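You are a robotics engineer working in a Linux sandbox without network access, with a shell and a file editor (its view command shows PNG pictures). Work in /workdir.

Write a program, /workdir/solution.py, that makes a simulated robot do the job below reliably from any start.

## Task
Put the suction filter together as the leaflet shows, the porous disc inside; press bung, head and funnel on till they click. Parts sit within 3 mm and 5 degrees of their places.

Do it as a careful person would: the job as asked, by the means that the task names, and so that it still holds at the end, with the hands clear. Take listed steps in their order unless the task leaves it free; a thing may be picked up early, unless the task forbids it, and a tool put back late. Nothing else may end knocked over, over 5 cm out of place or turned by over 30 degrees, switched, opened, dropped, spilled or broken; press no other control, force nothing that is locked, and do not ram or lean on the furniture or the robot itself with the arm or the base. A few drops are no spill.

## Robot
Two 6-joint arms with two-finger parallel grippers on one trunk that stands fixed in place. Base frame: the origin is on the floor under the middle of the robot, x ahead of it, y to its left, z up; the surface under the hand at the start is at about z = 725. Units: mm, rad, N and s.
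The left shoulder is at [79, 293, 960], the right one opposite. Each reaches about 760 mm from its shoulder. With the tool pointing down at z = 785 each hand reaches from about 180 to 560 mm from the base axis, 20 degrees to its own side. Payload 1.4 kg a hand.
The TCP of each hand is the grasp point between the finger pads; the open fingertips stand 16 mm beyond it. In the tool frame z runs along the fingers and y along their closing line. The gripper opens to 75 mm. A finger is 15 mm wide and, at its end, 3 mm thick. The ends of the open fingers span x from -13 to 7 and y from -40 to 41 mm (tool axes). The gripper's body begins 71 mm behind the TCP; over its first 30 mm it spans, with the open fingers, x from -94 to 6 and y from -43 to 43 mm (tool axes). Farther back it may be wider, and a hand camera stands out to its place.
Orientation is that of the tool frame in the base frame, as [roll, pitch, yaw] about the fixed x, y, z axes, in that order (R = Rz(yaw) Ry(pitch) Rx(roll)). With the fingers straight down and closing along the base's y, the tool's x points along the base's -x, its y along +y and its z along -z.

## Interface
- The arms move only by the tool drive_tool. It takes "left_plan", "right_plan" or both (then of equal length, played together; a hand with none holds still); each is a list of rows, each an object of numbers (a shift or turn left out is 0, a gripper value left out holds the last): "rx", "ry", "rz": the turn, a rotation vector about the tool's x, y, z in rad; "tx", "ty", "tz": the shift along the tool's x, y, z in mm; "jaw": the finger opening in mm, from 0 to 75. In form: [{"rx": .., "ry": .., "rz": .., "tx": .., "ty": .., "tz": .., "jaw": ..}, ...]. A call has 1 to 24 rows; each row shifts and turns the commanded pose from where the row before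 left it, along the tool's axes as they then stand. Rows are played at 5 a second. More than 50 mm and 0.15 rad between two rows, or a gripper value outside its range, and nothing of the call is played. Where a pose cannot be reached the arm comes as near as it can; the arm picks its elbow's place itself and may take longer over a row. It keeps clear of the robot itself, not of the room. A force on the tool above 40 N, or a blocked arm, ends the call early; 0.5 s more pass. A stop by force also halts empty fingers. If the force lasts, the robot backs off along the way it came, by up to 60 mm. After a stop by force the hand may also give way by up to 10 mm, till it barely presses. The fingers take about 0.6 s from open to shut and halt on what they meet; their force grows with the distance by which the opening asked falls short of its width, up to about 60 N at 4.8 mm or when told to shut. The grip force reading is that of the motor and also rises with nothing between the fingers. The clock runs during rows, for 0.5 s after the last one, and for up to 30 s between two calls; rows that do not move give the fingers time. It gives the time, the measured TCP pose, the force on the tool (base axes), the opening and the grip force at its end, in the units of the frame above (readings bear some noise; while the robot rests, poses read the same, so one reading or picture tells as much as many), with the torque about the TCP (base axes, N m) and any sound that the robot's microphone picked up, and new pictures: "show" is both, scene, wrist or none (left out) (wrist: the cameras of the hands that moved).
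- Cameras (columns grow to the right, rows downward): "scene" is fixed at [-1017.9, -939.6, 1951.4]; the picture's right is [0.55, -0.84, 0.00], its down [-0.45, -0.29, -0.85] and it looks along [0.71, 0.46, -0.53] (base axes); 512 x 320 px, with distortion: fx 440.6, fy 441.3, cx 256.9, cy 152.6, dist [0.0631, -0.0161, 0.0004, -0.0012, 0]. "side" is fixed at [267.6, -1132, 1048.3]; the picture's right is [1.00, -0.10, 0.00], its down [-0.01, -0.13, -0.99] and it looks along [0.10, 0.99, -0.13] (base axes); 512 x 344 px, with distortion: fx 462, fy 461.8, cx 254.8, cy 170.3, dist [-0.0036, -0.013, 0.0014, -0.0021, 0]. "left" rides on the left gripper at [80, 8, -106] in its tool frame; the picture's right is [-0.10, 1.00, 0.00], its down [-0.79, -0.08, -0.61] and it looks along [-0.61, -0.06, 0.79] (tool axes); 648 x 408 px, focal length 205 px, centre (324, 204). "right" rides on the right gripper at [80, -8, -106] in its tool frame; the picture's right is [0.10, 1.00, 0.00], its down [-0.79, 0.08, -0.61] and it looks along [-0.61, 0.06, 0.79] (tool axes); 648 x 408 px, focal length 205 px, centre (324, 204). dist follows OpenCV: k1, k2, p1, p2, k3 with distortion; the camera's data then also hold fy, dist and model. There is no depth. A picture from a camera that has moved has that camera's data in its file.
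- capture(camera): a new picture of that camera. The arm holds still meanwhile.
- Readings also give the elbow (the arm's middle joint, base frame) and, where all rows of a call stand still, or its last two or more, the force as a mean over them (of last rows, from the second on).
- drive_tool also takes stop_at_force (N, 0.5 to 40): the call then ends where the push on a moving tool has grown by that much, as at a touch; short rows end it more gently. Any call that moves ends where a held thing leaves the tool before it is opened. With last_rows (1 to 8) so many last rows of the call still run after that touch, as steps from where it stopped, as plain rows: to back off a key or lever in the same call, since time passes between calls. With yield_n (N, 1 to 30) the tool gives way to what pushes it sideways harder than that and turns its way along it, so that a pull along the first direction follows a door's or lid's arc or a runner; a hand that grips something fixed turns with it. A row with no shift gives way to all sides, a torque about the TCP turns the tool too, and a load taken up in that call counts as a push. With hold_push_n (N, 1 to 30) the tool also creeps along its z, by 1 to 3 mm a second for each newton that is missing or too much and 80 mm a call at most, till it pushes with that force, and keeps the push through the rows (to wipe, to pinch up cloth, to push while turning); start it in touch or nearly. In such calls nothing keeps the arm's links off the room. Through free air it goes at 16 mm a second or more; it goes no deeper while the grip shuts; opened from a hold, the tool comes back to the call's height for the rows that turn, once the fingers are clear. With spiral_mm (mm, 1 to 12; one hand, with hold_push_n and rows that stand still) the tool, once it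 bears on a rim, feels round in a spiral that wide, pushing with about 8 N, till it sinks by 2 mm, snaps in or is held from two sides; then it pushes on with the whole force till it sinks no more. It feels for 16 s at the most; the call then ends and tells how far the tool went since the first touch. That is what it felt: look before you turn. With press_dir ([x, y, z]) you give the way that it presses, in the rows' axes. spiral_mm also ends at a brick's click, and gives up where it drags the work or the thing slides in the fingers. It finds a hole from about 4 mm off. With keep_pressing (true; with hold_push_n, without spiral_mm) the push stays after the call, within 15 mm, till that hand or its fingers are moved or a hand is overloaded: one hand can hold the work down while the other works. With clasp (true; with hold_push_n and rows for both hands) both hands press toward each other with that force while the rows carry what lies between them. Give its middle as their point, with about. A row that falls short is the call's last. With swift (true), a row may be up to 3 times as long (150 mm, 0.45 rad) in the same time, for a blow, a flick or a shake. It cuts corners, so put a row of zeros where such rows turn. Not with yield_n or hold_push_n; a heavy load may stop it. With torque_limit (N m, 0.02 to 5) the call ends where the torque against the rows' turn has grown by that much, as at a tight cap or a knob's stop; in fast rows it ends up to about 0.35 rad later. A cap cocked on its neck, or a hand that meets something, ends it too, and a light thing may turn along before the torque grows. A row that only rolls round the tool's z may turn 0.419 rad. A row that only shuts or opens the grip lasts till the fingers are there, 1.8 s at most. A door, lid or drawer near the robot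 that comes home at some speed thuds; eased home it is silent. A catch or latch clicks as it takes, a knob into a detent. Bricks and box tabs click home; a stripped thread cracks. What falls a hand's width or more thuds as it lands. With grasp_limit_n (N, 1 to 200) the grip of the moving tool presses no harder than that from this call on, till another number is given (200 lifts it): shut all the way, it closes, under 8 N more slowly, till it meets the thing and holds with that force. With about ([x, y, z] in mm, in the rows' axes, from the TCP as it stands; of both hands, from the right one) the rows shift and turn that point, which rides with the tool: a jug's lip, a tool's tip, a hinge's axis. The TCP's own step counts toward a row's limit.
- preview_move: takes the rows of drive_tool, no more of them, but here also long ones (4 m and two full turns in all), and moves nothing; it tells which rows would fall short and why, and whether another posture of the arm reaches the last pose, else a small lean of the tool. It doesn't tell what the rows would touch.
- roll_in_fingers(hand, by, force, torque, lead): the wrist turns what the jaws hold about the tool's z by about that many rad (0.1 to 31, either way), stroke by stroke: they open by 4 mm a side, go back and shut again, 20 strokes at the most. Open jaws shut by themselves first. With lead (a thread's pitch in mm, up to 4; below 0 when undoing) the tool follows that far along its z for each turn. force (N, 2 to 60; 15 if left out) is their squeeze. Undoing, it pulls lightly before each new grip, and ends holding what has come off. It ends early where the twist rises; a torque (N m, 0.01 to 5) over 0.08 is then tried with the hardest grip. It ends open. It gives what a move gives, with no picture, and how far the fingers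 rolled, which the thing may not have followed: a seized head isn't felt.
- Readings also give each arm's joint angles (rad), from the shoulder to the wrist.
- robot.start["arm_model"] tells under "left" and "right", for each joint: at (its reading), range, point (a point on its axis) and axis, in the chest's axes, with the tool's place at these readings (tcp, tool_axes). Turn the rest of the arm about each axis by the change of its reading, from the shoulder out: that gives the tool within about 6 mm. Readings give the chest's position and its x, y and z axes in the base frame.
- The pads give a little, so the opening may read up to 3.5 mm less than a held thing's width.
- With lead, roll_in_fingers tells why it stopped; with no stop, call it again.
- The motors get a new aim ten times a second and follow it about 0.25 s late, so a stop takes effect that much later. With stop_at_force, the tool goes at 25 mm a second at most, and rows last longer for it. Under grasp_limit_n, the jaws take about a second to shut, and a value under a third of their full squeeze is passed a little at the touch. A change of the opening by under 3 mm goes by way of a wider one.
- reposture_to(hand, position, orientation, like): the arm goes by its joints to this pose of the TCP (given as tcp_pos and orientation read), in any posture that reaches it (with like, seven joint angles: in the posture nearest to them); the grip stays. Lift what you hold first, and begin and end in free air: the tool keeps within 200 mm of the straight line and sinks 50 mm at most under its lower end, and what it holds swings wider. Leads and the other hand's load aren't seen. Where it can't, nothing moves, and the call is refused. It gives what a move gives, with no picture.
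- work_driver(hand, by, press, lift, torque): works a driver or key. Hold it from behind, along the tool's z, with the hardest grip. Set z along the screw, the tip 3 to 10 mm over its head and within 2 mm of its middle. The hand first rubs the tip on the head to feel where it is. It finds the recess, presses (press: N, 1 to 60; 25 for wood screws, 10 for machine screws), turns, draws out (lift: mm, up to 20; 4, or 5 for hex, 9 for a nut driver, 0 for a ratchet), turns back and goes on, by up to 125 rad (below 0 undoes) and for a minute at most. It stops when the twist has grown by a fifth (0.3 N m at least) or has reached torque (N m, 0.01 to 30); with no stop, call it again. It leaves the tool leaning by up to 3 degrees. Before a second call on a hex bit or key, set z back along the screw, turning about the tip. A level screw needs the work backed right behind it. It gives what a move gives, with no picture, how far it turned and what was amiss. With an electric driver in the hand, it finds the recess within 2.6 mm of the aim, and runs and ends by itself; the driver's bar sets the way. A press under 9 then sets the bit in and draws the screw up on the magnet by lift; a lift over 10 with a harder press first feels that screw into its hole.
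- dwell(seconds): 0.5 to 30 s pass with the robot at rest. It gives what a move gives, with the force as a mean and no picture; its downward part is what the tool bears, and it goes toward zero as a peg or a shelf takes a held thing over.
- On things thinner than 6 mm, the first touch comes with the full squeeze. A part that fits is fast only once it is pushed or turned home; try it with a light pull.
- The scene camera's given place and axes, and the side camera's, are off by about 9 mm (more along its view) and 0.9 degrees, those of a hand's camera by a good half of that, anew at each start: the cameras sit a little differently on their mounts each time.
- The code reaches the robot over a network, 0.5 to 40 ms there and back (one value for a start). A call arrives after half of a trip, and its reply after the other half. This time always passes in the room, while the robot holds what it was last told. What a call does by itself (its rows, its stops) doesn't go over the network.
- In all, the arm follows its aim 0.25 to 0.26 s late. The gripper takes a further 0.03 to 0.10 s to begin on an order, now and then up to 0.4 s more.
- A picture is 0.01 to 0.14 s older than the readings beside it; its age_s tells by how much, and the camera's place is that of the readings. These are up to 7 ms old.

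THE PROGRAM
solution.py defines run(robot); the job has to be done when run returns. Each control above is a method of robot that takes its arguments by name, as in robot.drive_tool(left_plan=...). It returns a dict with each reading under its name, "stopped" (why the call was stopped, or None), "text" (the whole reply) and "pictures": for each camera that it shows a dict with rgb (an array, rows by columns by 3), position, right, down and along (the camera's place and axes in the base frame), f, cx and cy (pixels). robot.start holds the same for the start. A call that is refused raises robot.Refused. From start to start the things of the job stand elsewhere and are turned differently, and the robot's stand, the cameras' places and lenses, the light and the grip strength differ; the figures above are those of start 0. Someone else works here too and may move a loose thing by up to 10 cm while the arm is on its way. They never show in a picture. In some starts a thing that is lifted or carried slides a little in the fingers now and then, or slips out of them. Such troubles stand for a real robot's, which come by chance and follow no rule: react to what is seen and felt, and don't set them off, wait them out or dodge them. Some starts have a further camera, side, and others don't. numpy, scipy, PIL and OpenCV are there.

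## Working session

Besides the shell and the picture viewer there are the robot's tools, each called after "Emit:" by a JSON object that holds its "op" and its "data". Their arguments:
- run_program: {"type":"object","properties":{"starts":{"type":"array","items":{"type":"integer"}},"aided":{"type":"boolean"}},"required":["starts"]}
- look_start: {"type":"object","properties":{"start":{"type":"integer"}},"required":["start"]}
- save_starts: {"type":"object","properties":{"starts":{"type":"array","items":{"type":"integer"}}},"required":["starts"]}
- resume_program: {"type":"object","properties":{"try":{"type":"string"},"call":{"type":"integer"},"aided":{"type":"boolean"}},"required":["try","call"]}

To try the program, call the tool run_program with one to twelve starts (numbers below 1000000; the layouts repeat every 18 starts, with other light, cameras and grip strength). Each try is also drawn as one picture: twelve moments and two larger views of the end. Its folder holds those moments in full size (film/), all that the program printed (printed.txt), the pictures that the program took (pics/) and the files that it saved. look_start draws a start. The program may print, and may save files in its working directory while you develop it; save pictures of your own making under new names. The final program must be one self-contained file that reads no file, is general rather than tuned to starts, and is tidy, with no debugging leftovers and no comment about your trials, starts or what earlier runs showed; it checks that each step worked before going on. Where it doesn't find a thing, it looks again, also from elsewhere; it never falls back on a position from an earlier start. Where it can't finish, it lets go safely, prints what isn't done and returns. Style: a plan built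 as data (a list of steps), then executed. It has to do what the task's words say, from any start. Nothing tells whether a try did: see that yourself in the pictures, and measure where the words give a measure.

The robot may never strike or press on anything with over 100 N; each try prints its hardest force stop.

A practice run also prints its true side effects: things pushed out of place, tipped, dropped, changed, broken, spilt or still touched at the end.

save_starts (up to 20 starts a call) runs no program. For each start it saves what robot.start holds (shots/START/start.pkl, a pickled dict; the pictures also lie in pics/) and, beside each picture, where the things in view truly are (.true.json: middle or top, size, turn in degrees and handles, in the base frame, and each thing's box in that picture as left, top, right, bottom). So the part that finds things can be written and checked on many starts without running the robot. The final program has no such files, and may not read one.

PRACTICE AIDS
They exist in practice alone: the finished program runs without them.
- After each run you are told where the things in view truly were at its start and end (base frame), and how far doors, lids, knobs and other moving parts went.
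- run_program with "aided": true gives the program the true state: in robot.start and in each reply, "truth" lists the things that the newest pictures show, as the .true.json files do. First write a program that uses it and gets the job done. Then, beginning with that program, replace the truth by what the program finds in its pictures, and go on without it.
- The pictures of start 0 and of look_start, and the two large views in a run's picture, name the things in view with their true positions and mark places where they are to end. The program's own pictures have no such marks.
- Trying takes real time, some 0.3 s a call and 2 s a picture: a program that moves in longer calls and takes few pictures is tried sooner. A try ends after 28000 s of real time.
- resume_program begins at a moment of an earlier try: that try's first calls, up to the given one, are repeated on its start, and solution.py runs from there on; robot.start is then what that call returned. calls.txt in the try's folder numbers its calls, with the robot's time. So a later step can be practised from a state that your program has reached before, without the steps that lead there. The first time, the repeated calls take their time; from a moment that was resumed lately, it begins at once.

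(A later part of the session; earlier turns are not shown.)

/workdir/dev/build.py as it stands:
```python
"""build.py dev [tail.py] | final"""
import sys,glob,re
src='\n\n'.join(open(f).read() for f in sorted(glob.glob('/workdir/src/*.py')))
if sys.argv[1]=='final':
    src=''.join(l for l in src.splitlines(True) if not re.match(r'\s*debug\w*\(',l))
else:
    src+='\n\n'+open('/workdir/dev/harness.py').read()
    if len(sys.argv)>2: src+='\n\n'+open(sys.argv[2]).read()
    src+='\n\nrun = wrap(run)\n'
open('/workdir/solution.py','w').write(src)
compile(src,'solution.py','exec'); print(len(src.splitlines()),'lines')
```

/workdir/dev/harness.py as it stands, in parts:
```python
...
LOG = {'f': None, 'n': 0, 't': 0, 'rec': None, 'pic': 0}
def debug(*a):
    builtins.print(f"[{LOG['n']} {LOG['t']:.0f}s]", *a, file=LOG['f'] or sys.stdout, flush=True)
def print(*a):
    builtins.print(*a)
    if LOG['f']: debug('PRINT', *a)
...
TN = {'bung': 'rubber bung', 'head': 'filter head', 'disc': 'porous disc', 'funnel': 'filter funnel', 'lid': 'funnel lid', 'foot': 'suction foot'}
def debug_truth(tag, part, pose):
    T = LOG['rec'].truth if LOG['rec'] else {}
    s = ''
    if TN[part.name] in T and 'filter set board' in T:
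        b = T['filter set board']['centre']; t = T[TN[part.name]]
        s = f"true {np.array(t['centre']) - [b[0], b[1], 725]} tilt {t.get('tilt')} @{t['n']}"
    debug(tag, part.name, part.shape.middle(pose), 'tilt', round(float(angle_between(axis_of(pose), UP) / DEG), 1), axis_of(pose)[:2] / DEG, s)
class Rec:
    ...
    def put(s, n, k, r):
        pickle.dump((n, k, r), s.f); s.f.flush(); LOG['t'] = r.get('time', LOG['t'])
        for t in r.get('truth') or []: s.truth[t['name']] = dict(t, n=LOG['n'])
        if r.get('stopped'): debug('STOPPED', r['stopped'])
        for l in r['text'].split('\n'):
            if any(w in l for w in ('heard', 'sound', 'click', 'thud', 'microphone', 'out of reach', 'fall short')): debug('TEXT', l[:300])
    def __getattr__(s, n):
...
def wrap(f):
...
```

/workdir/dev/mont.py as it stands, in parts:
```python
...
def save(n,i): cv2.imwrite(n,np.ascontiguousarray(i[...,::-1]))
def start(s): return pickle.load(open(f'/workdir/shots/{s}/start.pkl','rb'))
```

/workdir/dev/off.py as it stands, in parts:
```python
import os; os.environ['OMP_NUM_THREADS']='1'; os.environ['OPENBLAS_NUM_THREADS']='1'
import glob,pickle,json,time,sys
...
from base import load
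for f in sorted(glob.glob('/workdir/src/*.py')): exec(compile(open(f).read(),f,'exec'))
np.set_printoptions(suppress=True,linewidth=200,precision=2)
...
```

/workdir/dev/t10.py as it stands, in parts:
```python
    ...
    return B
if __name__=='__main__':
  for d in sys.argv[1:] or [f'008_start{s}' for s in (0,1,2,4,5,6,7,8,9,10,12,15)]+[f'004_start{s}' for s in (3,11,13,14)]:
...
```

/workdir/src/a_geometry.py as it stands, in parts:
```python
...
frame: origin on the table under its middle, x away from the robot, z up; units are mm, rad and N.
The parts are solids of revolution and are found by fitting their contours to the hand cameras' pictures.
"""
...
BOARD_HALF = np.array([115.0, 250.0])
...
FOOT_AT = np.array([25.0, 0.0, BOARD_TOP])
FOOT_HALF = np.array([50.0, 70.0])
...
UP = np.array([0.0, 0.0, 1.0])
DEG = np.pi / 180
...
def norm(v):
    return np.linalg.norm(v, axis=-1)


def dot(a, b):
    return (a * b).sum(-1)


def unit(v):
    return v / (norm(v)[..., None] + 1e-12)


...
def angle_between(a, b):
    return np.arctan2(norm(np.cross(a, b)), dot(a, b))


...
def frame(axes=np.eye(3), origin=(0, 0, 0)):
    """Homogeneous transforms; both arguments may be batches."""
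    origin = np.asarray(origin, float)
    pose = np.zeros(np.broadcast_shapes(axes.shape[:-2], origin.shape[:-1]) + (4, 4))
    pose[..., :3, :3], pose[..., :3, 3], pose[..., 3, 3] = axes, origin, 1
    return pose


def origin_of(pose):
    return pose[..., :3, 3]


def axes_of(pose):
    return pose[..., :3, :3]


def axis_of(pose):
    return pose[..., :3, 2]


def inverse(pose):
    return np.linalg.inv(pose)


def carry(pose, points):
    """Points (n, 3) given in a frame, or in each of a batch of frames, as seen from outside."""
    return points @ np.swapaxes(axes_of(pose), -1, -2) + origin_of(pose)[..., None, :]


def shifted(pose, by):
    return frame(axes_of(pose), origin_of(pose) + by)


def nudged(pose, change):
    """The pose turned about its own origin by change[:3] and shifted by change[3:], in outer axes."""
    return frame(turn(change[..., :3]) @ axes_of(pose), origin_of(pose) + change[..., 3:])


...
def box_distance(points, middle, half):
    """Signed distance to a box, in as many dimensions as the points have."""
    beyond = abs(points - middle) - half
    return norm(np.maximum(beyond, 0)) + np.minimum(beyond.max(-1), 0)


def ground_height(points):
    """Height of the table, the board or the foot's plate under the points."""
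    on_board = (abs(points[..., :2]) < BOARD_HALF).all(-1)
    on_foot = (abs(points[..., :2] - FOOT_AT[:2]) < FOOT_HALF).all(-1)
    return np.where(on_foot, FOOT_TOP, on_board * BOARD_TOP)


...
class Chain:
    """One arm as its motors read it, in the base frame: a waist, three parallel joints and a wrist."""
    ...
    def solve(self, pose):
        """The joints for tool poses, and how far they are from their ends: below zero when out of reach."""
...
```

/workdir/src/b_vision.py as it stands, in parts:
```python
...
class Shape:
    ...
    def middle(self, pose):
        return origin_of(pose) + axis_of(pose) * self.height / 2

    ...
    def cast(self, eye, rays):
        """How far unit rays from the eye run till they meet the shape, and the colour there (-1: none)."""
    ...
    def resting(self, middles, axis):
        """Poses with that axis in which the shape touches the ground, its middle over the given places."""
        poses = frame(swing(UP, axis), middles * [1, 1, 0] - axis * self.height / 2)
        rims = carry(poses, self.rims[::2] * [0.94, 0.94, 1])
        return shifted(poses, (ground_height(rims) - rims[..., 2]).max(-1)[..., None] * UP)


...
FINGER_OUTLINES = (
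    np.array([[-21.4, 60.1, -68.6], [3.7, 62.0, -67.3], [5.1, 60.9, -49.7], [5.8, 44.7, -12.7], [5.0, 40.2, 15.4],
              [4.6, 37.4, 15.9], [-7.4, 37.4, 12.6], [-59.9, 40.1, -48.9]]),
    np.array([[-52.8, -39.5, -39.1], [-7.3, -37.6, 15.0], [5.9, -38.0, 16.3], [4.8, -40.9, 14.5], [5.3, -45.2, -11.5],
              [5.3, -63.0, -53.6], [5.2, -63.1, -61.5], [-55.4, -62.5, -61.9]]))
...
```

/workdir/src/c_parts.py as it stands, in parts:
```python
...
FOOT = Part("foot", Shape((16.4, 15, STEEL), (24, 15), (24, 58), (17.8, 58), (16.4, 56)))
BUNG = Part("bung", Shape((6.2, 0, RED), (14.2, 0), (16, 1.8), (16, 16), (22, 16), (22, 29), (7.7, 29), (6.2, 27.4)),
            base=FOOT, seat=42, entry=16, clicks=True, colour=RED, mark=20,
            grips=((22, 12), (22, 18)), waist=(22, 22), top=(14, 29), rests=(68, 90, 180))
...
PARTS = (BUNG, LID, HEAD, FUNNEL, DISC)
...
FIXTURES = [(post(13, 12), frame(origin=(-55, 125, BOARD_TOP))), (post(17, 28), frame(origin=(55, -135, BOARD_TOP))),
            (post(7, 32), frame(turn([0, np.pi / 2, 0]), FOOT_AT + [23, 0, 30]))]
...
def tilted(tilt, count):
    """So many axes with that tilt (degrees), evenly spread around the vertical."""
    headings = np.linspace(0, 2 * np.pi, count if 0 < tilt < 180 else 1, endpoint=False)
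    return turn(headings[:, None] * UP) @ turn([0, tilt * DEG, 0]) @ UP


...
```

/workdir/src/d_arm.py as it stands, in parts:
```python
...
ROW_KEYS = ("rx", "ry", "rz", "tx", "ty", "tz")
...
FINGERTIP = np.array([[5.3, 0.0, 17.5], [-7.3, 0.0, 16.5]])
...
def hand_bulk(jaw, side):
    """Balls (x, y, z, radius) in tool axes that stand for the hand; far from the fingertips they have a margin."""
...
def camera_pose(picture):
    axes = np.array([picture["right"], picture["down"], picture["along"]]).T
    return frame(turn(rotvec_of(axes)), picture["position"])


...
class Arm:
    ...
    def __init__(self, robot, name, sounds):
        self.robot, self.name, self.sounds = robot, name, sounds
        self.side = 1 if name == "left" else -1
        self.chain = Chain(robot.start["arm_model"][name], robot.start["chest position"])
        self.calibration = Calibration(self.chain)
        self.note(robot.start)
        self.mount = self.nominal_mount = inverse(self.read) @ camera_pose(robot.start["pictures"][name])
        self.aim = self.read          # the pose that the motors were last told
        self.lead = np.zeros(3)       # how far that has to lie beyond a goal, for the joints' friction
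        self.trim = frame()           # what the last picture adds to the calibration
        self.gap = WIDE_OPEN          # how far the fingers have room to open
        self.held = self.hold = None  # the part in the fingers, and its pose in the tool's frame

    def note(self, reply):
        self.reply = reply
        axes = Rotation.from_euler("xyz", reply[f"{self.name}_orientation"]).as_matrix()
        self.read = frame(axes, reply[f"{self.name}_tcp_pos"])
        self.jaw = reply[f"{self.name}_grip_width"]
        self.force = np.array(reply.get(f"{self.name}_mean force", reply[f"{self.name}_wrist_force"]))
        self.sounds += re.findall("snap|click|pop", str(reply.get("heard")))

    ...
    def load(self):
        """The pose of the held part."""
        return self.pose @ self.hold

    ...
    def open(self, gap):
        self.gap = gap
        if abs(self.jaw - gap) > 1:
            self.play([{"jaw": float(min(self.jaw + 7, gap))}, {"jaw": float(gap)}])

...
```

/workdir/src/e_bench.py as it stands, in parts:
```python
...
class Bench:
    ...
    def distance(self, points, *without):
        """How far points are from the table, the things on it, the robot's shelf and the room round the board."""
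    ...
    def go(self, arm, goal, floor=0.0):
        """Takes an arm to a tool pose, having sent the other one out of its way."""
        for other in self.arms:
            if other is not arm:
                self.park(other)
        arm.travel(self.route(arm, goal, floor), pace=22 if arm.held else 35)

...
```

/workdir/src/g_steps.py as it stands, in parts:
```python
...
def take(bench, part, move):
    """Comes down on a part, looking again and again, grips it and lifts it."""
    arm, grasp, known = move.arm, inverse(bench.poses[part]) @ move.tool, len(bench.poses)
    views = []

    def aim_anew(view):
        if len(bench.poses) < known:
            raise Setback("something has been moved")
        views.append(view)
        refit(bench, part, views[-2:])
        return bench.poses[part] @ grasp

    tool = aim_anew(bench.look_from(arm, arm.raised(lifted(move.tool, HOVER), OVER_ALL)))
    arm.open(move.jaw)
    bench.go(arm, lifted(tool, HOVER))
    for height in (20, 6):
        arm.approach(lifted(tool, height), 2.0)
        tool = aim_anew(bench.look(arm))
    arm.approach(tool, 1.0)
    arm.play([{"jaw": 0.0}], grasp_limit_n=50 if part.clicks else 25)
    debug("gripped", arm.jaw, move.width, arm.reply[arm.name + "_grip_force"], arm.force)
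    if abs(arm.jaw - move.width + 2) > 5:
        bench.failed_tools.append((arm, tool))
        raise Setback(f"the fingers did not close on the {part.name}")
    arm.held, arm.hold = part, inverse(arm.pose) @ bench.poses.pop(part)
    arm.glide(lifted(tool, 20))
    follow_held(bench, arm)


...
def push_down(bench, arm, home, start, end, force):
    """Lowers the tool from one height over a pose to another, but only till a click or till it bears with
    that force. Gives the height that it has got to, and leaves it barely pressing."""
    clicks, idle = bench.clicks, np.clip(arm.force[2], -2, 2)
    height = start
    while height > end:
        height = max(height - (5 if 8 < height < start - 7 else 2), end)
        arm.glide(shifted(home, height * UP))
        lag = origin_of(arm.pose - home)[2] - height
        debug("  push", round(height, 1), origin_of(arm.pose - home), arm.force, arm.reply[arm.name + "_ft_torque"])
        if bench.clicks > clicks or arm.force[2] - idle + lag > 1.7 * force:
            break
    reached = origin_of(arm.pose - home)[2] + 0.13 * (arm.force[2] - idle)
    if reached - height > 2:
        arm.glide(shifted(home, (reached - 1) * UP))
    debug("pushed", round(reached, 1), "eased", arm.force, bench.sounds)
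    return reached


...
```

```bash
cd /workdir && sed -i 's/, pace=22 if arm.held else 35)/)/' src/e_bench.py && cat shots/13/pics/*left.true.json | head -c 600; ls shots/13 shots/13/pics; cat > dev/mock.py <<'EOF'
"""mock.py SEED [p_drop] [p_slide]: crude stand-in for the robot, for logic tests only"""
import os; os.environ['OMP_NUM_THREADS']='1'; os.environ['OPENBLAS_NUM_THREADS']='1'
import glob,pickle,json,sys
for f in sorted(glob.glob('/workdir/src/*.py'))+['/workdir/dev/harness.py']: exec(compile(open(f).read(),f,'exec'))
class Mock:
    class Refused(Exception): pass
    def __init__(s,n,drop=0,slide=0):
        s.rng=np.random.default_rng(n); s.drop,s.slide=drop,slide; d=f'/workdir/shots/{n%36}'
        st=s.st=pickle.load(open(d+'/start.pkl','rb')); T={}
        for m in (n%18,n%18+18):
            for f in glob.glob(f'/workdir/shots/{m}/pics/*.true.json'):
                j=json.load(open(f)); j=j['things'] if isinstance(j,dict) else j
                for t in j: T[t['name']]=t
        b=T['filter set board']['centre']; s.B=frame(origin=(b[0],b[1],725)); s.P={FOOT:frame(origin=FOOT_AT)}; s.fixed=[FOOT]; s.on=[FOOT]
        for p in PARTS:
            t=T.get(TN[p.name],{'centre':[b[0]-70,b[1]-60,0],'tilt':0}); c=np.array(t['centre'])-origin_of(s.B)
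            s.P[p]=p.shape.resting(c,s.rest_axis(p,tilted(t.get('tilt',0),12)[-1 if t.get('tilt',0) in (0,180) else s.rng.integers(12)]))
        s.H=('left','right'); s.ch={h:Chain(st['arm_model'][h],st['chest position']) for h in s.H}
        s.cmd={h:frame(Rotation.from_euler('xyz',st[h+'_orientation']).as_matrix(),st[h+'_tcp_pos']) for h in s.H}; s.read=dict(s.cmd)
        s.mount={h:inverse(s.cmd[h])@camera_pose(st['pictures'][h]) for h in s.H}; s.jaw={h:75. for h in s.H}; s.held={h:None for h in s.H}; s.F={h:0 for h in s.H}; s.t=0; s.heard=[]; s.hits=0
        s.start=dict(st,**s.reply(s.H))
    def rest_axis(s,p,a):
        t=min((0,)+p.rests,key=lambda r:abs(r-angle_between(a,UP)/DEG))*DEG
        return UP*np.cos(t)+unit(a*[1,1,0]+1e-9)*[1,1,0]*np.sin(t)
    def tool(s,h): return inverse(s.B)@s.read[h]
    def render(s,h):
        cam=s.tool(h)@s.mount[h]; e=origin_of(cam); u,v=np.meshgrid(np.arange(648),np.arange(408))
        R=unit(np.dstack([(u-323.5)/205,(v-203.5)/205,u*0+1]))@axes_of(cam).T; im=np.zeros((408,648,3),np.float32)+[190,185,178]; Z=np.full((408,648),np.inf)
        dn=R[...,2]<-1e-3; im[~dn]=[20,90,150]
        for z in (0,4,8):
            q=e+R*((z-e[2])/np.minimum(R[...,2],-1e-3))[...,None]; im[dn&(abs(q[...,:2])<BOARD_HALF).all(-1)]=[55,120,90]
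        for z in (8,15,22):
            q=e+R*((z-e[2])/np.minimum(R[...,2],-1e-3))[...,None]; im[dn&(abs(q[...,:2]-FOOT_AT[:2])<FOOT_HALF).all(-1)]=[110,108,112]
        C=np.array([[170,45,35],[25,75,160],[210,165,20],[205,190,150],[215,213,210],[170,170,175],[0,0,0],[25,50,100]])
        for sh,p in FIXTURES+[(k.shape,p) for k,p in s.P.items()]:
            c=sh.middle(p)-e; m=R@unit(c)>np.cos(np.arcsin(min(1,np.hypot(sh.radius,sh.height/2)/norm(c))))
            if not m.any(): continue
            le=(e-origin_of(p))@axes_of(p); lr=R[m]@axes_of(p); d,col=sh.cast(le,lr); ok=d<Z[m]; q=le+lr[ok]*d[ok,None]
            flat=abs(q[:,2:]-sh.corners[:,1]).min(1)<.01; inw=dot(q[:,:2],lr[ok,:2])>0
            idx=tuple(a[ok] for a in np.nonzero(m)); Z[idx]=d[ok]; im[idx]=C[col[ok]]*np.where(flat,1,np.where(inw,.5,.7))[:,None]
        sd=1 if h=='left' else -1
        for o,g in zip(FINGER_OUTLINES,(1,-1)):
            l=((o+[0,g*(s.jaw[h]-75)/2,0])*[1,sd,1]-origin_of(s.mount[h]))@axes_of(s.mount[h]); k=np.zeros((408,648),np.uint8)
            cv2.fillPoly(k,[((l[:,:2]/l[:,2:]*205+[323.5,203.5])*16).round().astype(np.int32)],1,8,4); im[(k>0)&(Z>260)]=35
        im=cv2.GaussianBlur(im,(0,0),.8)+s.rng.normal(0,1.5,im.shape); c=s.read[h]@s.mount[h]
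        return dict(rgb=np.clip(im,0,255).astype(np.uint8),position=origin_of(c),right=c[:3,0],down=c[:3,1],along=c[:3,2],f=205,cx=324,cy=204)
    def reply(s,show=(),stopped=None,text=''):
        r=dict(time=s.t,stopped=stopped,text=text,pictures={h:s.render(h) for h in show})
        for h in s.H: r.update({h+'_tcp_pos':origin_of(s.read[h]),h+'_orientation':Rotation.from_matrix(axes_of(s.read[h])).as_euler('xyz'),h+'_grip_width':s.jaw[h],h+'_grip_force':0,h+'_wrist_force':[0,0,s.F[h]],h+'_ft_torque':[0,0,0]})
        if s.heard: r['heard']=', '.join(s.heard); r['text']+='heard: '+r['heard']; s.heard=[]
        r['truth']=[dict(name=TN[k.name],centre=k.shape.middle(s.B@p).round(1),tilt=round(angle_between(axis_of(p),UP)/DEG)) for k,p in s.P.items()]+[dict(name='filter set board',centre=origin_of(s.B))]
        return r
    def seat(s,p): return s.P[p.base]@frame(origin=p.seat*UP)
    def release(s,h,fall=False):
        p,_=s.held[h]; s.held[h]=None; q=s.P[p]
        if not fall and p.base in s.on and norm(origin_of(q-s.seat(p))[:2])<3: s.P[p]=shifted(s.seat(p),UP*(p.clicks and p not in s.fixed)); s.on.append(p); return
        c=p.shape.middle(q); a=axis_of(q)
        while fall:
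            c=p.shape.middle(q)+s.rng.normal(0,40,3); a=unit(s.rng.normal(0,1,3)+UP*.7); c[2]=20
            if min(sh.distance(o,c) for sh,o in FIXTURES+[(k.shape,o) for k,o in s.P.items() if k is not p])>42 and box_distance(c[:2],FOOT_AT[:2],FOOT_HALF)>35: break
        s.P[p]=p.shape.resting(c,s.rest_axis(p,a)); debug('MOCK released',p.name,fall,p.shape.middle(q),p.shape.middle(s.P[p]),axis_of(s.P[p]))
    def preview_move(s,**k): return dict(text='ok',pictures={})
    def drive_tool(s,show=None,grasp_limit_n=None,**k):
        (key,rows),=k.items(); h=key[:-5]; assert 1<=len(rows)<=24; json.dumps(rows)
        for row in rows:
            v=np.array([row.get(a,0.) for a in ROW_KEYS]); assert norm(v[:3])<=.15 and norm(v[3:])<=50 and 0<=row.get('jaw',0)<=75
            s.t+=.2; new=s.cmd[h]@nudged(frame(),v)
            if s.ch[h].solve(new)[1]<-.02: s.cmd[h]=s.read[h]; return s.reply(text='out of reach')
            s.cmd[h]=s.read[h]=new; t=s.tool(h); lag=0; pressed=None
            if 'jaw' in row:
                if row['jaw']>0 and s.held[h]: s.release(h)
                if row['jaw']==0 and not s.held[h]:
                    s.jaw[h]=0.
                    for p in PARTS:
                        ys=np.arange(-37,37.1,.25); g=np.array([[[x,y,z] for y in ys] for x in (-7,-1,5) for z in (0,6,12,16)]); ins=(p.shape.distance(s.P[p],carry(t,g.reshape(-1,3)))<0).reshape(12,-1).any(0)
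                        if ins.any():
                            s.jaw[h]=np.ptp(ys[ins])-1.5; s.held[h]=(p,shifted(inverse(t)@s.P[p],np.array([0,-ys[ins].mean(),0]))); assert p not in s.fixed
                            if p in s.on: s.on.remove(p)
                            s.way=0; s.ev=s.rng.choice(['drop','slide',''],p=[s.drop,s.slide,1-s.drop-s.slide]); s.at=s.rng.uniform(10,150)
                elif not s.held[h]: s.jaw[h]=row['jaw']
            if s.held[h]:
                p,hold=s.held[h]; q=t@hold; s.way+=norm(v[3:])
                if s.ev and s.way>s.at:
                    if s.ev=='drop': s.release(h,True); s.jaw[h]=0.; return s.reply(stopped='held thing left')
                    s.ev=''; hold=inverse(t)@shifted(q,-s.rng.uniform(3,11)*UP); s.held[h]=(p,hold); debug('MOCK slid'); q=t@hold
                off=norm(origin_of(q-s.seat(p))[:2])
                if off<30: lag=origin_of(s.seat(p)-q)[2]+(p.entry if off>(3 if p.entry>7 else 1.2) else 5 if p is BUNG else 0); pressed=p if off<3 and p is not BUNG else None
                else: r=carry(q,p.shape.rims); lag=(ground_height(r)-r[:,2]).max()
            else:
                top=s.on[-1]; tip=carry(t,FINGERTIP)
                if top.top and norm((tip[0]-FOOT_AT)[:2])<8 and s.jaw[h]<2*top.top[0]+1: lag=origin_of(s.P[top])[2]+top.top[1]-tip[:,2].min(); pressed=top
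            lag=max(lag,0); s.read[h]=shifted(new,.82*lag*UP); s.F[h]=1.4*lag
            if s.held[h]: s.P[p]=shifted(q,lag*UP)
            if pressed and pressed.clicks and lag>2.5 and pressed not in s.fixed: s.fixed.append(pressed); s.heard.append('snap'); s.P[pressed]=s.seat(pressed)
            pts=carry(s.tool(h),hand_bulk(s.jaw[h],1 if h=='left' else -1)[:,:3]); mine=s.held[h] and s.held[h][0]
            for nm,sh,o in [('fix',)+x for x in FIXTURES]+[(k.name,k.shape,o) for k,o in s.P.items() if k is not mine and k is not pressed]:
                if sh.distance(o,pts).min()<-1.5: debug('MOCK HIT',nm); s.hits+=1
        s.t+=.5
        return s.reply([h] if show else ())
if __name__=='__main__':
    for n in eval(sys.argv[1]):
        os.makedirs(f'/tmp/m{n}',exist_ok=True); os.chdir(f'/tmp/m{n}'); LOG['n']=0; builtins.print('==',n)
        m=Mock(n,*map(float,sys.argv[2:])); t=time.time(); wrap(run)(m); os.remove('log.pkl'); builtins.print('  on',[p.name for p in m.on],len(m.fixed),'hits',m.hits,'calls',LOG['n'],'t',round(m.t),'cpu',round(time.time()-t))
EOF
python dev/mock.py [13]
```

```text
{"time_s": 0.0, "things": [{"name": "porous disc", "centre": [297.0, 137.0, 735.0], "size": [40.0, 40.0, 12.0], "yaw": 133.0, "tilt": 13, "foot_top_z": [723.0, 747.0], "box": [261, 75, 287, 104]}, {"name": "funnel lid", "centre": [351.0, -165.0, 747.0], "size": [58.0, 58.0, 28.0], "yaw": -143.0, "tilt": 0, "foot_top_z": [733.0, 761.0], "box": [116, 136, 151, 165]}, {"name": "rubber bung", "centre": [507.0, 217.0, 747.0], "size": [44.0, 42.0, 29.0], "yaw": 104.0, "tilt": 0, "foot_top_z": [733.0, 762.0], "box": [329, 182, 350, 203]}, {"name": "filter head", "centre": [317.0, -70.0, 761.0], "sizeshots/13:
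pics
start.pkl

shots/13/pics:
000_left.json
000_left.png
000_left.true.json
000_right.json
000_right.png
000_right.true.json
000_scene.json
000_scene.png
000_scene.true.json
000_side.json
000_side.png
000_side.true.json
== 13
The suction filter is put together.
  on ['foot', 'bung', 'head', 'disc', 'funnel', 'lid'] 4 hits 0 calls 205 t 283 cpu 29
```

```bash
cd /workdir && python dev/build.py dev && (nohup python dev/mock.py 'range(18)' > /tmp/mock_all.txt 2>&1 &)
```

```text
1636 lines
```

Emit:
{"op": "run_program", "data": {"starts": [13,0,1,4], "aided": true}}

```text
start 13: the program ran to its end; ended at 2463 s after 1653 calls; force stops 1, the hardest at 44 N; side effects: none; picture: runs/016_start13/film.png
truly, at the start (base frame, mm): porous disc middle [297.0, 137.0, 735.0], turned 133.0 degrees; funnel lid middle [351.0, -165.0, 747.0], turned -143.0 degrees; rubber bung middle [507.0, 217.0, 747.0], turned 104.0 degrees; filter head middle [317.0, -70.0, 761.0], turned -163.0 degrees; filter funnel middle [447.0, 108.0, 770.0], turned 77.0 degrees; filter set board middle [430.0, -10.0, 743.0], turned -90.0 degrees; suction foot middle [457.0, -10.0, 762.0], turned -90.0 degrees
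truly, at the end (base frame, mm): porous disc middle [363.0, -7.0, 739.0], turned -39.0 degrees; funnel lid middle [359.0, -166.0, 747.0], turned -143.0 degrees; rubber bung middle [466.0, -11.0, 790.0], turned 96.0 degrees; filter head middle [467.0, -11.0, 804.0], turned -165.0 degrees; filter funnel middle [455.0, 107.0, 770.0], turned 77.0 degrees; folded teal t-shirt middle [424.0, -569.0, 754.0], turned -89.0 degrees; folded teal t-shirt middle [441.0, -564.0, 734.0], turned -91.0 degrees
truly, parts that move: brown sample box left lid wing turns from 90 (shut) to 0 (open) degrees: 0 at the start, 0 to 0 on the way, 0 at the end; brown sample box left side turns from 90 (shut) to 0 (open) degrees: 0 at the start, 0 to 0 on the way, 0 at the end
Could not put the head into the bung this time: the head does not sit right.
Could not lay the disc into the head this time: the disc does not go in.
Could not lay the disc into the head this time: the right arm does not reach far enough.
Could not lay the disc into the head this time: the disc does not go in.
Could not lay the disc into the head this time: the left arm does not reach far enough.
Could not lay the disc into the head this time: the right arm was stopped (stopped in row 8 (right hand): the force on the tool passed its limit at 44 N (the readings are from after the stop); the commanded pose is now the measured one).
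Could not lay the disc into the head this time: the right arm does not reach far enough.
Could not lay the disc into the head this time: the disc does not go in.
Could not lay the disc into the head this time: the right arm does not reach far enough.
Could not lay the disc into the head this time: the disc does not go in.
Could not lay the disc into the head this time: the right arm does not reach far enough.
Could not lay the disc into the head this time: the disc does not go in.
Could not lay the disc into the head this time: the disc does not go in.
Could not lay the disc into the head this time: the disc does not go in.
Could not lay the disc into the head this time: the right arm was stopped (stopped in row 10 (right hand): the held thing left the tool; the commanded pose is now the measured one).
Not done: lay the disc into the head; put the funnel on the head; press the funnel on till it clicks; put the lid on the funnel.

start 0: the program ran to its end; ended at 2379 s after 1577 calls; force stops 0; side effects: filter head is still touched; filter frit is still touched; picture: runs/016_start0/film.png
truly, at the start (base frame, mm): porous disc middle [286.0, -27.0, 731.0], turned 170.0 degrees; funnel lid middle [364.0, -186.0, 747.0], turned 78.0 degrees; rubber bung middle [484.0, 229.0, 747.0], turned -126.0 degrees; filter head middle [535.0, -143.0, 761.0], turned 152.0 degrees; filter funnel middle [299.0, 176.0, 768.0], turned 101.0 degrees; suction foot middle [457.0, 40.0, 762.0], turned -90.0 degrees; filter set board middle [430.0, 40.0, 743.0], turned -90.0 degrees; suction filter leaflet middle [729.0, -31.0, 858.0], turned -93.0 degrees
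truly, at the end (base frame, mm): porous disc middle [476.0, 21.0, 839.0], turned 179.0 degrees; funnel lid middle [374.0, -192.0, 747.0], turned 78.0 degrees; rubber bung middle [472.0, 30.0, 790.0], turned -163.0 degrees; filter head middle [473.0, 30.0, 805.0], turned -169.0 degrees; filter funnel middle [304.0, 172.0, 767.0], turned 98.0 degrees; suction foot middle [474.0, 30.0, 762.0], turned -90.0 degrees; filter set board middle [441.0, 34.0, 743.0], turned -90.0 degrees; suction filter leaflet middle [729.0, -31.0, 858.0], turned -93.0 degrees; folded teal t-shirt middle [424.0, -519.0, 754.0], turned -89.0 degrees; folded teal t-shirt middle [441.0, -514.0, 734.0], turned -91.0 degrees
Could not put the head into the bung this time: the head does not sit right.
Could not lay the disc into the head this time: the disc does not go in.
Could not lay the disc into the head this time: the left arm does not reach far enough.
Could not lay the disc into the head this time: the left arm does not reach far enough.
Could not lay the disc into the head this time: the left arm does not reach far enough.
Could not lay the disc into the head this time: the left arm does not reach far enough.
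Could not lay the disc into the head this time: the disc does not go in.
Could not lay the disc into the head this time: the disc does not go in.
Could not lay the disc into the head this time: the disc does not go in.
Could not lay the disc into the head this time: the disc does not go in.
Could not lay the disc into the head this time: the disc does not go in.
Could not lay the disc into the head this time: the disc does not go in.
Could not lay the disc into the head this time: the disc does not go in.
Could not press the head on till it clicks this time: the disc can't be put there as it is held.
Could not press the head on till it clicks this time: the disc can't be put there as it is held.
Not done: press the head on till it clicks; lay the disc into the head; put the funnel on the head; press the funnel on till it clicks; put the lid on the funnel.

start 1: the program ran to its end; ended at 2513 s after 1673 calls; force stops 0; side effects: none; picture: runs/016_start1/film.png
truly, at the start (base frame, mm): porous disc middle [515.0, 267.0, 731.0], turned 90.0 degrees; funnel lid middle [323.0, -108.0, 747.0], turned 50.0 degrees; rubber bung middle [354.0, 148.0, 747.0], turned 89.0 degrees; filter head middle [351.0, -259.0, 761.0], turned -160.0 degrees; filter funnel middle [561.0, 29.0, 768.0], turned 2.0 degrees; suction foot middle [457.0, -10.0, 762.0], turned -90.0 degrees; filter set board middle [430.0, -10.0, 743.0], turned -90.0 degrees
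truly, at the end (base frame, mm): porous disc middle [397.0, -226.0, 739.0], turned -66.0 degrees; funnel lid middle [332.0, -109.0, 747.0], turned 50.0 degrees; rubber bung middle [467.0, -12.0, 790.0], turned 67.0 degrees; filter head middle [468.0, -11.0, 805.0], turned -138.0 degrees; filter funnel middle [571.0, 28.0, 768.0], turned 3.0 degrees; folded teal t-shirt middle [424.0, -569.0, 754.0], turned -89.0 degrees; folded teal t-shirt middle [441.0, -564.0, 734.0], turned -91.0 degrees
truly, parts that move: brown sample box left side turns from 90 (shut) to 0 (open) degrees: 0 at the start, 0 to 0 on the way, 0 at the end; brown sample box left front ear turns from 90 (shut) to 0 (open) degrees: 0 at the start, 0 to 0 on the way, 0 at the end
The bung is no longer where it was.
Could not put the bung into the foot this time: something has been moved.
Could not put the bung into the foot this time: the left arm was stopped (stopped in row 11 (left hand): the held thing left the tool; the commanded pose is now the measured one).
Could not lay the disc into the head this time: the left arm does not reach far enough.
Could not lay the disc into the head this time: the left arm was stopped (stopped in row 20 (left hand): the held thing left the tool; the commanded pose is now the measured one).
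Could not lay the disc into the head this time: the disc does not go in.
Could not lay the disc into the head this time: the disc does not go in.
Could not lay the disc into the head this time: the disc does not go in.
Could not lay the disc into the head this time: the disc does not go in.
Could not lay the disc into the head this time: the disc does not go in.
Could not lay the disc into the head this time: the right arm does not reach far enough.
Could not lay the disc into the head this time: the right arm was stopped (stopped in row 14 (right hand): the held thing left the tool; the commanded pose is now the measured one).
Could not lay the disc into the head this time: the disc does not go in.
Could not lay the disc into the head this time: the disc does not go in.
Could not lay the disc into the head this time: the right arm was stopped (stopped in row 16 (right hand): the held thing left the tool; the commanded pose is now the measured one).
Could not lay the disc into the head this time: the disc does not go in.
Could not lay the disc into the head this time: the disc does not go in.
Not done: lay the disc into the head; put the funnel on the head; press the funnel on till it clicks; put the lid on the funnel.

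start 4: the program ran to its end; ended at 1635 s after 1097 calls; force stops 2, the hardest at 46 N; side effects: none; picture: runs/016_start4/film.png
truly, at the start (base frame, mm): porous disc middle [479.0, 214.0, 739.0], turned -143.0 degrees; funnel lid middle [249.0, 118.0, 744.0], turned -87.0 degrees; rubber bung middle [276.0, 4.0, 747.0], turned -167.0 degrees; filter head middle [429.0, -197.0, 761.0], turned 31.0 degrees; filter funnel middle [364.0, 260.0, 767.0], turned -132.0 degrees; suction foot middle [407.0, -10.0, 762.0], turned -90.0 degrees; filter set board middle [380.0, -10.0, 743.0], turned -90.0 degrees; suction filter leaflet middle [655.0, -74.0, 858.0], turned -80.0 degrees
truly, at the end (base frame, mm): porous disc middle [421.0, 138.0, 739.0], turned 115.0 degrees; funnel lid middle [247.0, 117.0, 743.0], turned -88.0 degrees; rubber bung middle [409.0, -13.0, 790.0], turned -146.0 degrees; filter head middle [409.0, -13.0, 804.0], turned 15.0 degrees; filter funnel middle [366.0, 260.0, 767.0], turned -130.0 degrees; suction foot middle [410.0, -13.0, 762.0], turned -90.0 degrees; filter set board middle [383.0, -12.0, 743.0], turned -90.0 degrees; folded teal t-shirt middle [374.0, -569.0, 754.0], turned -89.0 degrees; suction filter leaflet middle [655.0, -74.0, 858.0], turned -80.0 degrees; folded teal t-shirt middle [391.0, -564.0, 734.0], turned -91.0 degrees
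Could not put the head into the bung this time: the head does not sit right.
Could not lay the disc into the head this time: the disc does not go in.
Could not lay the disc into the head this time: the left arm was stopped (stopped in row 6 (left hand): the force on the tool passed its limit at 44 N (the readings are from after the stop); the commanded pose is now the measured one).
Could not lay the disc into the head this time: the left arm was stopped (stopped in row 13 (left hand): the force on the tool passed its limit at 46 N (the readings are from after the stop); the commanded pose is now the measured one).
Could not lay the disc into the head this time: the disc does not go in.
Could not lay the disc into the head this time: the left arm was stopped (stopped in row 16 (left hand): the held thing left the tool; the commanded pose is now the measured one).
Could not lay the disc into the head this time: the left arm does not reach far enough.
Could not lay the disc into the head this time: the left arm does not reach far enough.
Could not lay the disc into the head this time: the left arm does not reach far enough.
Could not lay the disc into the head this time: the left arm was stopped (stopped in row 17 (left hand): the held thing left the tool; the commanded pose is now the measured one).
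Could not lay the disc into the head this time: the left arm does not reach far enough.
Could not lay the disc into the head this time: the left arm does not reach far enough.
Could not lay the disc into the head this time: the left arm does not reach far enough.
Could not lay the disc into the head this time: the disc does not go in.
Could not lay the disc into the head this time: the left arm does not reach far enough.
Could not lay the disc into the head this time: the left arm was stopped (stopped in row 16 (left hand): the held thing left the tool; the commanded pose is now the measured one).
Not done: lay the disc into the head; put the funnel on the head; press the funnel on till it clicks; put the lid on the funnel.
```

```bash
cd /workdir; awk '/STEP lay the disc into the head 1/{exit} {print}' runs/016_start13/out.txt | grep -v '\]    [a-z]* [0-9]' | sed -n '17,200p' | cut -c1-170
```

```text
[12 25s] detected disc 0.76
[12 25s] found disc [-132.97  146.77   10.36] tilt 12.7 [-12.57  -0.1 ] true [-133.  147.   10.] tilt 13 @12
[12 25s] move bung 0 lean 15.0 grasp 9 costs 1.2 2.0 3.2 direct [ 3.23 14.1 ]
[13 25s] route right 115.0 0 123.4 44
[15 40s] route left 115.0 0 58.4 34
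[17 44s]   check bung 0.97 0.79
[17 44s]   check funnel 0.89 0.83
[17 44s] refit 0.91 bung [ 77.19 226.99  22.52] tilt 0.0 [-0.  0.] true [ 77. 227.  22.] tilt 0 @17
[19 45s] route left 0.0 0 30.9 10
[21 48s]    miss [ 0.54  0.55 -3.05] [0. 0. 0.]
[22 49s]   check bung 0.95 0.77
[22 49s]   check funnel 0.85 0.83
[22 49s] refit 0.87 bung [ 77.34 227.04  22.58] tilt 0.0 [-0.01  0.  ] true [ 77. 227.  22.] tilt 0 @22
[23 52s]    miss [ 1.16  0.38 -3.05] [0. 0. 0.]
[24 52s]   check bung 0.93 0.77
[24 52s]   check funnel 0.86 0.83
[24 52s] refit 0.84 bung [ 77.54 226.92  22.59] tilt 0.0 [-0.01  0.  ] true [ 77. 227.  22.] tilt 0 @24
[25 54s]    miss [ 1.68  0.2  -2.6 ] [0. 0. 0.]
[26 56s]    miss [0.98 0.2  0.3 ] [ 1.18  0.14 -1.82]
[27 57s]    miss [0.88 0.3  0.3 ] [ 1.87  0.28 -1.62]
[28 58s] gripped 42.8 44 53.8 [-1.22  0.32  1.42]
[30 61s] held 0.76 [-0.91 -0.14  0.24 -0.07  0.47 -1.38] 42.8
[30 61s] held bung [ 77.86 226.46  36.79] tilt 1.0 [-0.72 -0.73] true [ 78. 226.  35.] tilt 1 @30
[31 61s] route left 140.0 0 14.1 32
[33 67s] held 0.65 [ 0.34 -0.04 -0.09 -0.1  -0.23  0.01] 42.8
[33 67s] held bung [ 24.55   0.48 104.83] tilt 0.6 [0.51 0.35] true [ 25.   1. 104.] tilt 1 @33
[33 67s] base foot [25.12 -0.42 37.  ] tilt 0.0 [0. 0.] true [27.  0. 37.] tilt 0 @33
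[34 69s]    miss [ 1.79 -0.04 -2.51] [0. 0. 0.]
[35 70s]    miss [ 0.94 -0.48 -0.7 ] [ 1.25 -0.03 -1.76]
[36 72s] held 0.66 [-0.01  0.05  0.    0.22  0.03 -0.19] 42.8
[36 72s] held bung [24.87  0.73 91.04] tilt 0.6 [ 0.58 -0.15] true [25.  2. 91.] tilt 1 @36
[36 72s] base foot [25.12 -0.96 37.  ] tilt 0.0 [0. 0.] true [27.  0. 37.] tilt 0 @36
[37 74s]    miss [ 0.31  0.44 -0.79] [ 1.25 -0.03 -1.76]
[38 74s] held 0.66 [-0.    0.04  0.    0.09  0.   -0.11] 42.8
[38 74s] held bung [25.29 -1.18 84.71] tilt 0.5 [ 0.43 -0.13] true [26.  0. 84.] tilt 0 @38
[38 74s] base foot [25.02 -1.34 37.  ] tilt 0.0 [0. 0.] true [27.  0. 37.] tilt 0 @38
[39 76s]    miss [0.57 0.07 0.02] [ 1.25 -0.03 -1.76]
[40 77s]   push 15.5 [-0.91  0.29 15.21] [-1.69  1.71  0.27] [0.01, 0.05, -0.01]
[41 78s]   push 13.5 [-0.3  -0.79 14.71] [-0.03  0.29  0.85] [0.03, 0.02, -0.01]
[42 80s]   push 11.5 [-0.4  -0.37 13.01] [0.31 0.28 2.62] [0.03, 0.02, -0.01]
[43 81s]   push 9.5 [-0.38  0.07  9.69] [-3.57  3.22  0.24] [0.0, 0.03, -0.01]
[44 83s]   push 4.5 [ 0.34 -0.27  5.67] [-0.88  0.94  2.62] [0.03, 0.03, -0.01]
[45 84s]   push 2.5 [0.43 0.24 5.38] [ 2.1  -2.03  8.11] [0.18, -0.07, -0.03]
[46 85s]   push 0.5 [0.82 0.96 4.39] [ 1.11 -2.03 10.55] [0.24, -0.09, 0.06]
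[47 87s]   push -1.5 [0.33 0.56 4.18] [ 1.38 -1.63 12.07] [0.23, -0.11, -0.01]
[48 89s] pushed 5.7 eased [-4.56  3.72  2.17] []
[51 93s]   check lid 0.87 0.83
[51 93s]   check head 0.87 0.68
[51 93s] placed 0.80 [-0.05  1.47  1.71] bung [24.97  0.12 66.21] tilt 0.3 [0.16 0.3 ] true [25.  0. 66.] tilt 0 @51
[51 93s] STEP press the bung on till it clicks 1
[52 93s] route left 0.0 0 19.1 6
[55 96s]   check lid 0.87 0.82
[55 96s]   check head 0.89 0.63
[55 96s] base bung [25.82 -1.   64.5 ] tilt 0.0 [0. 0.] true [25.  0. 66.] tilt 0 @55
[56 98s]    miss [ 0.81  1.12 -3.2 ] [0. 0. 0.]
[57 100s]    miss [ 1.33 -0.3   0.71] [ 0.56  0.78 -2.24]
[58 101s]    miss [-1.34  1.64  0.08] [ 1.49  0.57 -1.74]
[59 102s]    miss [-0.09  0.41  1.51] [ 0.55  1.72 -1.69]
[60 103s]   check lid 0.86 0.83
[60 103s]   check head 0.87 0.68
[60 103s] base bung [26.19 -0.52 64.5 ] tilt 0.0 [0. 0.] true [25.  0. 66.] tilt 0 @60
[61 105s]    miss [ 1.26 -0.69  0.47] [ 0.55  1.72 -1.69]
[62 106s]    miss [ 0.34 -0.38  0.26] [ 1.43  1.24 -1.36]
[63 107s]   push 2 [ 0.34 -0.2   3.28] [-1.9   0.94  0.51] [0.01, -0.01, -0.01]
[64 108s]   push 0 [-0.85  0.52  0.58] [ 1.02 -0.51  2.37] [0.05, 0.02, 0.02]
[65 110s]   push -2 [-0.45  0.63  0.09] [-2.82  1.99  2.65] [0.0, 0.05, 0.01]
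[66 111s] TEXT heard: snap
[66 111s]   push -4 [-0.45  0.44 -0.92] [ 1.53 -1.27  7.95] [0.03, 0.07, 0.03]
[67 112s] pushed 0.1 eased [-0.88  0.16  5.08] ['snap']
[68 115s] STEP put the head into the bung 1
[68 115s] move head 1 lean 10.0 grasp 8 costs 0.8 1.5 2.3 direct [2.43 2.3 ]
[69 115s] route left 115.0 0 21.0 40
[71 120s] route right 115.0 0 35.9 47
[73 124s]   check lid 0.88 0.85
[73 124s]   check head 0.88 0.68
[73 124s]   check funnel 0.83 0.88
[73 124s]   check disc 0.76 0.9
[73 124s] refit 0.88 head [-113.65  -59.65   35.92] tilt 0.0 [-0.01 -0.01] true [-113.  -60.   36.] tilt 0 @73
[74 124s] route right 0.0 0 21.1 7
[76 127s]    miss [-0.95  1.7  -1.35] [0. 0. 0.]
[77 129s]    miss [-0.23  0.79 -0.45] [-0.66  1.19 -0.95]
[78 130s]   check lid 0.89 0.79
[78 130s]   check head 0.89 0.68
[78 130s]   check funnel 0.75 0.88
[78 130s]   check disc 0.76 0.68
[78 130s] refit 0.84 head [-113.65  -59.36   35.97] tilt 0.0 [-0.01  0.  ] true [-113.  -60.   36.] tilt 0 @78
[79 132s]    miss [-0.84  0.89 -0.53] [-0.66  1.19 -0.95]
[80 133s]   check lid 0.9 0.78
[80 133s]   check head 0.85 0.68
[80 133s]   check funnel 0.41 0.88
[80 133s]   check disc 0.74 0.59
[80 133s] refit 0.80 head [-113.66  -59.07   35.99] tilt 0.0 [-0.01 -0.01] true [-113.  -60.   36.] tilt 0 @80
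[81 135s]    miss [-0.49  0.94 -0.58] [-0.66  1.19 -0.95]
[82 136s]    miss [-0.39  0.94 -0.48] [-1.01  1.84 -1.36]
[83 137s]    miss [ 0.41  0.24 -0.28] [-1.28  2.5  -1.7 ]
[84 138s] gripped 54.4 56 53.1 [ 0.13 -0.83  3.11]
[86 141s] held 0.75 [ 0.22  0.1  -0.04  0.56  0.04 -1.13] 54.4
[86 141s] held head [-114.75  -58.45   52.08] tilt 0.2 [-0.11 -0.16] true [-113.  -59.   51.] tilt 0 @86
[87 141s] route right 120.0 0 16.2 45
[89 146s] held 0.68 [ 0.43  0.17 -0.08  0.42 -0.27  0.88] 54.4
[89 146s] held head [ 24.64   1.87 127.61] tilt 0.2 [-0.21 -0.02] true [ 25.   1. 127.] tilt 0 @89
[89 146s] base bung [25.27  0.72 64.5 ] tilt 0.0 [0. 0.] true [25.  0. 65.] tilt 0 @89
[90 148s]    miss [2.6  2.02 2.29] [0. 0. 0.]
[91 149s]    miss [-2.03 -1.72 -3.01] [1.82 1.42 1.61]
[92 150s]    miss [1.92 1.37 0.99] [ 0.4   0.22 -0.5 ]
[93 152s]    miss [-2.09 -1.52 -1.68] [1.75 1.18 0.19]
[94 153s] held 0.68 [-0.09  0.04  0.01  0.06  0.08  0.01] 54.4
[94 153s] held head [ 27.3    1.74 118.13] tilt 0.4 [-0.28 -0.27] true [ 28.   1. 117.] tilt 1 @94
[94 153s] base bung [25.31  0.67 64.5 ] tilt 0.0 [0. 0.] true [25.  0. 65.] tilt 0 @94
[95 155s]    miss [1.94 1.42 1.88] [ 0.29  0.11 -0.99]
[96 156s]    miss [-3.44 -2.64 -2.31] [1.64 1.11 0.33]
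[97 158s]    miss [1.2  0.93 3.67] [-0.76 -0.74 -1.29]
[98 159s]    miss [-0.53 -0.67  0.83] [ 0.08 -0.08  1.27]
[99 160s] held 0.7 [ 0.09  0.06 -0.02  0.15 -0.11 -0.13] 54.4
[99 160s] held head [ 25.92   0.7  108.48] tilt 0.1 [0.03 0.06] true [ 27.   0. 108.] tilt 0 @99
[99 160s] base bung [25.27  0.77 64.5 ] tilt 0.0 [0. 0.] true [25.  0. 65.] tilt 0 @99
[100 161s]    miss [-0.58 -0.09 -0.32] [-0.29 -0.56  1.86]
[101 162s]    miss [-0.1  -0.36 -0.52] [-0.7  -0.62  1.63]
[102 164s]   push 39.5 [-1.35 -1.14 38.74] [4.53 3.64 0.24] [-0.02, -0.02, 0.0]
[103 165s]   push 37.5 [-1.16 -0.96 37.72] [ 3.41  3.33 -0.11] [-0.03, 0.01, 0.0]
[104 166s]   push 35.5 [-0.87 -1.28 36.33] [2.53 2.5  0.13] [-0.02, 0.0, 0.0]
[105 168s]   push 33.5 [-0.87 -1.52 34.53] [2.72 2.04 0.07] [-0.02, -0.01, 0.01]
[106 169s]   push 28.5 [-0.55 -1.2  30.72] [1.79 1.89 1.61] [-0.01, 0.01, 0.02]
[107 171s]   push 23.5 [-1.14 -0.78 28.32] [-1.81 -1.    2.76] [-0.01, -0.01, -0.01]
[108 173s]   push 18.5 [-1.04 -1.46 24.14] [-0.84 -0.57  3.55] [-0.02, 0.05, -0.02]
[109 174s]   push 13.5 [-1.04 -1.55 20.33] [1.58 1.45 7.84] [-0.03, 0.05, -0.04]
[110 176s]   push 8.5 [-0.85 -1.75 15.23] [0.83 0.91 8.23] [-0.03, 0.05, 0.01]
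[111 178s]   push 3.5 [-1.03 -1.51 13.13] [-0.62 -0.47  8.55] [-0.01, 0.04, -0.01]
[112 180s] pushed 14.3 eased [-3.58 -1.8  -2.08] ['snap']
[115 184s]   check funnel 0.9 0.66
[115 184s]   check disc 0.79 0.89
[115 184s] placed 0.45 [0.6  0.52 8.56] head [25.87  1.28 75.46] tilt 1.7 [-1.21 -1.22] true [25.  0. 81.] tilt 1 @115
[115 184s] PRINT Could not put the head into the bung this time: the head does not sit right.
[115 184s] STEP put the head into the bung 2
[115 184s] detected head 0.78
[115 184s] found head [25.41  0.39 81.46] tilt 1.2 [-1.01 -0.71] true [25.  0. 81.] tilt 1 @115
[115 184s] move head 1 lean 15.0 grasp 9 costs 1.4 1.6 2.9 direct [3.   2.94]
[116 184s] route right 115.0 0 14.3 12
[119 189s]   check head 0.75 0.66
[119 189s]   check funnel 0.93 0.73
[119 189s]   check disc 0.8 0.89
[119 189s] refit 0.74 head [24.57  0.67 81.92] tilt 0.9 [-0.67 -0.54] true [25.  0. 81.] tilt 1 @119
[120 189s] route right 0.0 0 16.9 6
[122 192s]    miss [-0.32  0.84 -4.59] [0. 0. 0.]
[123 194s]    miss [ 0.18  0.84 -0.79] [-0.22  0.59 -3.21]
[124 195s]   check head 0.75 0.64
[124 195s]   check funnel 0.95 0.67
[124 195s]   check disc 0.82 0.9
[124 195s] refit 0.68 head [24.53  0.87 81.86] tilt 0.8 [-0.65 -0.48] true [25.  0. 81.] tilt 1 @124
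[125 197s]    miss [0.16 1.86 0.66] [-0.22  0.59 -3.21]
[126 198s]   check head 0.78 0.63
[126 198s]   check funnel 0.92 0.6
[126 198s]   check disc 0.82 0.84
[126 198s] refit 0.74 head [24.94  1.33 81.54] tilt 1.0 [-0.91 -0.5 ] true [25.  0. 81.] tilt 1 @126
[127 200s]    miss [-0.11  1.36 -0.13] [-0.22  0.59 -3.21]
[128 201s]    miss [0.82 0.78 1.19] [-0.3   1.54 -3.3 ]
[129 202s]    miss [-0.41 -0.03  0.68] [ 0.27  2.08 -2.47]
[130 203s] gripped 54.4 56 52.8 [-1.38 -1.84  1.76]
[131 205s] TEXT heard: pop
[132 206s] held 0.61 [ 0.27  0.28 -0.07  0.56 -0.28 -0.54] 54.4
[132 206s] held head [22.86  0.48 95.72] tilt 0.5 [-0.35  0.34] true [24.  0. 95.] tilt 0 @132
[133 206s] route right 140.0 0 -3.9 14
[135 209s] held 0.63 [-0.08  0.17  0.02  0.15  0.1  -0.04] 54.4
[135 209s] held head [ 26.66  -1.2  129.21] tilt 0.2 [-0.1   0.19] true [ 27.  -1. 128.] tilt 0 @135
[135 209s] base bung [25.49  0.89 64.5 ] tilt 0.0 [0. 0.] true [ 27.  -1. 112.] tilt 1 @135
[136 212s]    miss [ 1.07  3.31 -1.02] [0. 0. 0.]
[137 213s]    miss [-0.74 -0.   -0.95] [ 0.75  2.32 -0.72]
[138 214s] held 0.64 [ 0.05  0.02 -0.02  0.05 -0.06 -0.03] 54.4
[138 214s] held head [ 27.22   0.58 117.97] tilt 0.4 [-0.37  0.24] true [ 28.  -1. 117.] tilt 0 @138
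[138 214s] base bung [25.65  0.56 64.5 ] tilt 0.0 [0. 0.] true [ 28.  -1. 101.] tilt 0 @138
[139 216s]    miss [-1.41  1.38 -2.6 ] [ 0.75  2.32 -0.72]
[140 217s]    miss [-0.91  0.47 -1.4 ] [-0.24  3.28 -2.54]
[141 218s]    miss [-0.61  0.27 -0.1 ] [-0.88  3.61 -3.52]
[142 219s] held 0.62 [-0.05 -0.    0.01 -0.04  0.06  0.04] 54.4
[142 219s] held head [ 26.3    0.23 109.85] tilt 0.3 [-0.17  0.3 ] true [ 27.  -1. 109.] tilt 0 @142
[142 219s] base bung [24.86 -0.01 64.5 ] tilt 0.0 [0. 0.] true [27. -1. 93.] tilt 1 @142
[143 220s]    miss [-0.13  0.35  1.37] [-0.88  3.61 -3.52]
[144 222s]    miss [ 0.27 -0.26  1.27] [-0.97  3.86 -2.56]
[145 223s]    miss [ 0.27 -0.26  1.37] [-0.78  3.67 -1.67]
[146 224s]    miss [-0.35 -0.36  0.56] [-0.59  3.49 -0.71]
[147 225s]   push 39.5 [-0.    0.63 40.46] [ 0.77 -0.2  -0.22] [-0.03, -0.02, 0.03]
[148 226s]   push 37.5 [ 0.19 -0.16 39.9 ] [0.47 0.25 0.3 ] [-0.06, 0.04, 0.02]
[149 228s]   push 35.5 [-0.    0.37 37.77] [-1.52 -1.24 -0.05] [-0.02, 0.01, 0.02]
[150 229s]   push 33.5 [ 0.61  0.94 36.24] [-0.77 -0.58  0.76] [-0.04, 0.01, 0.01]
```

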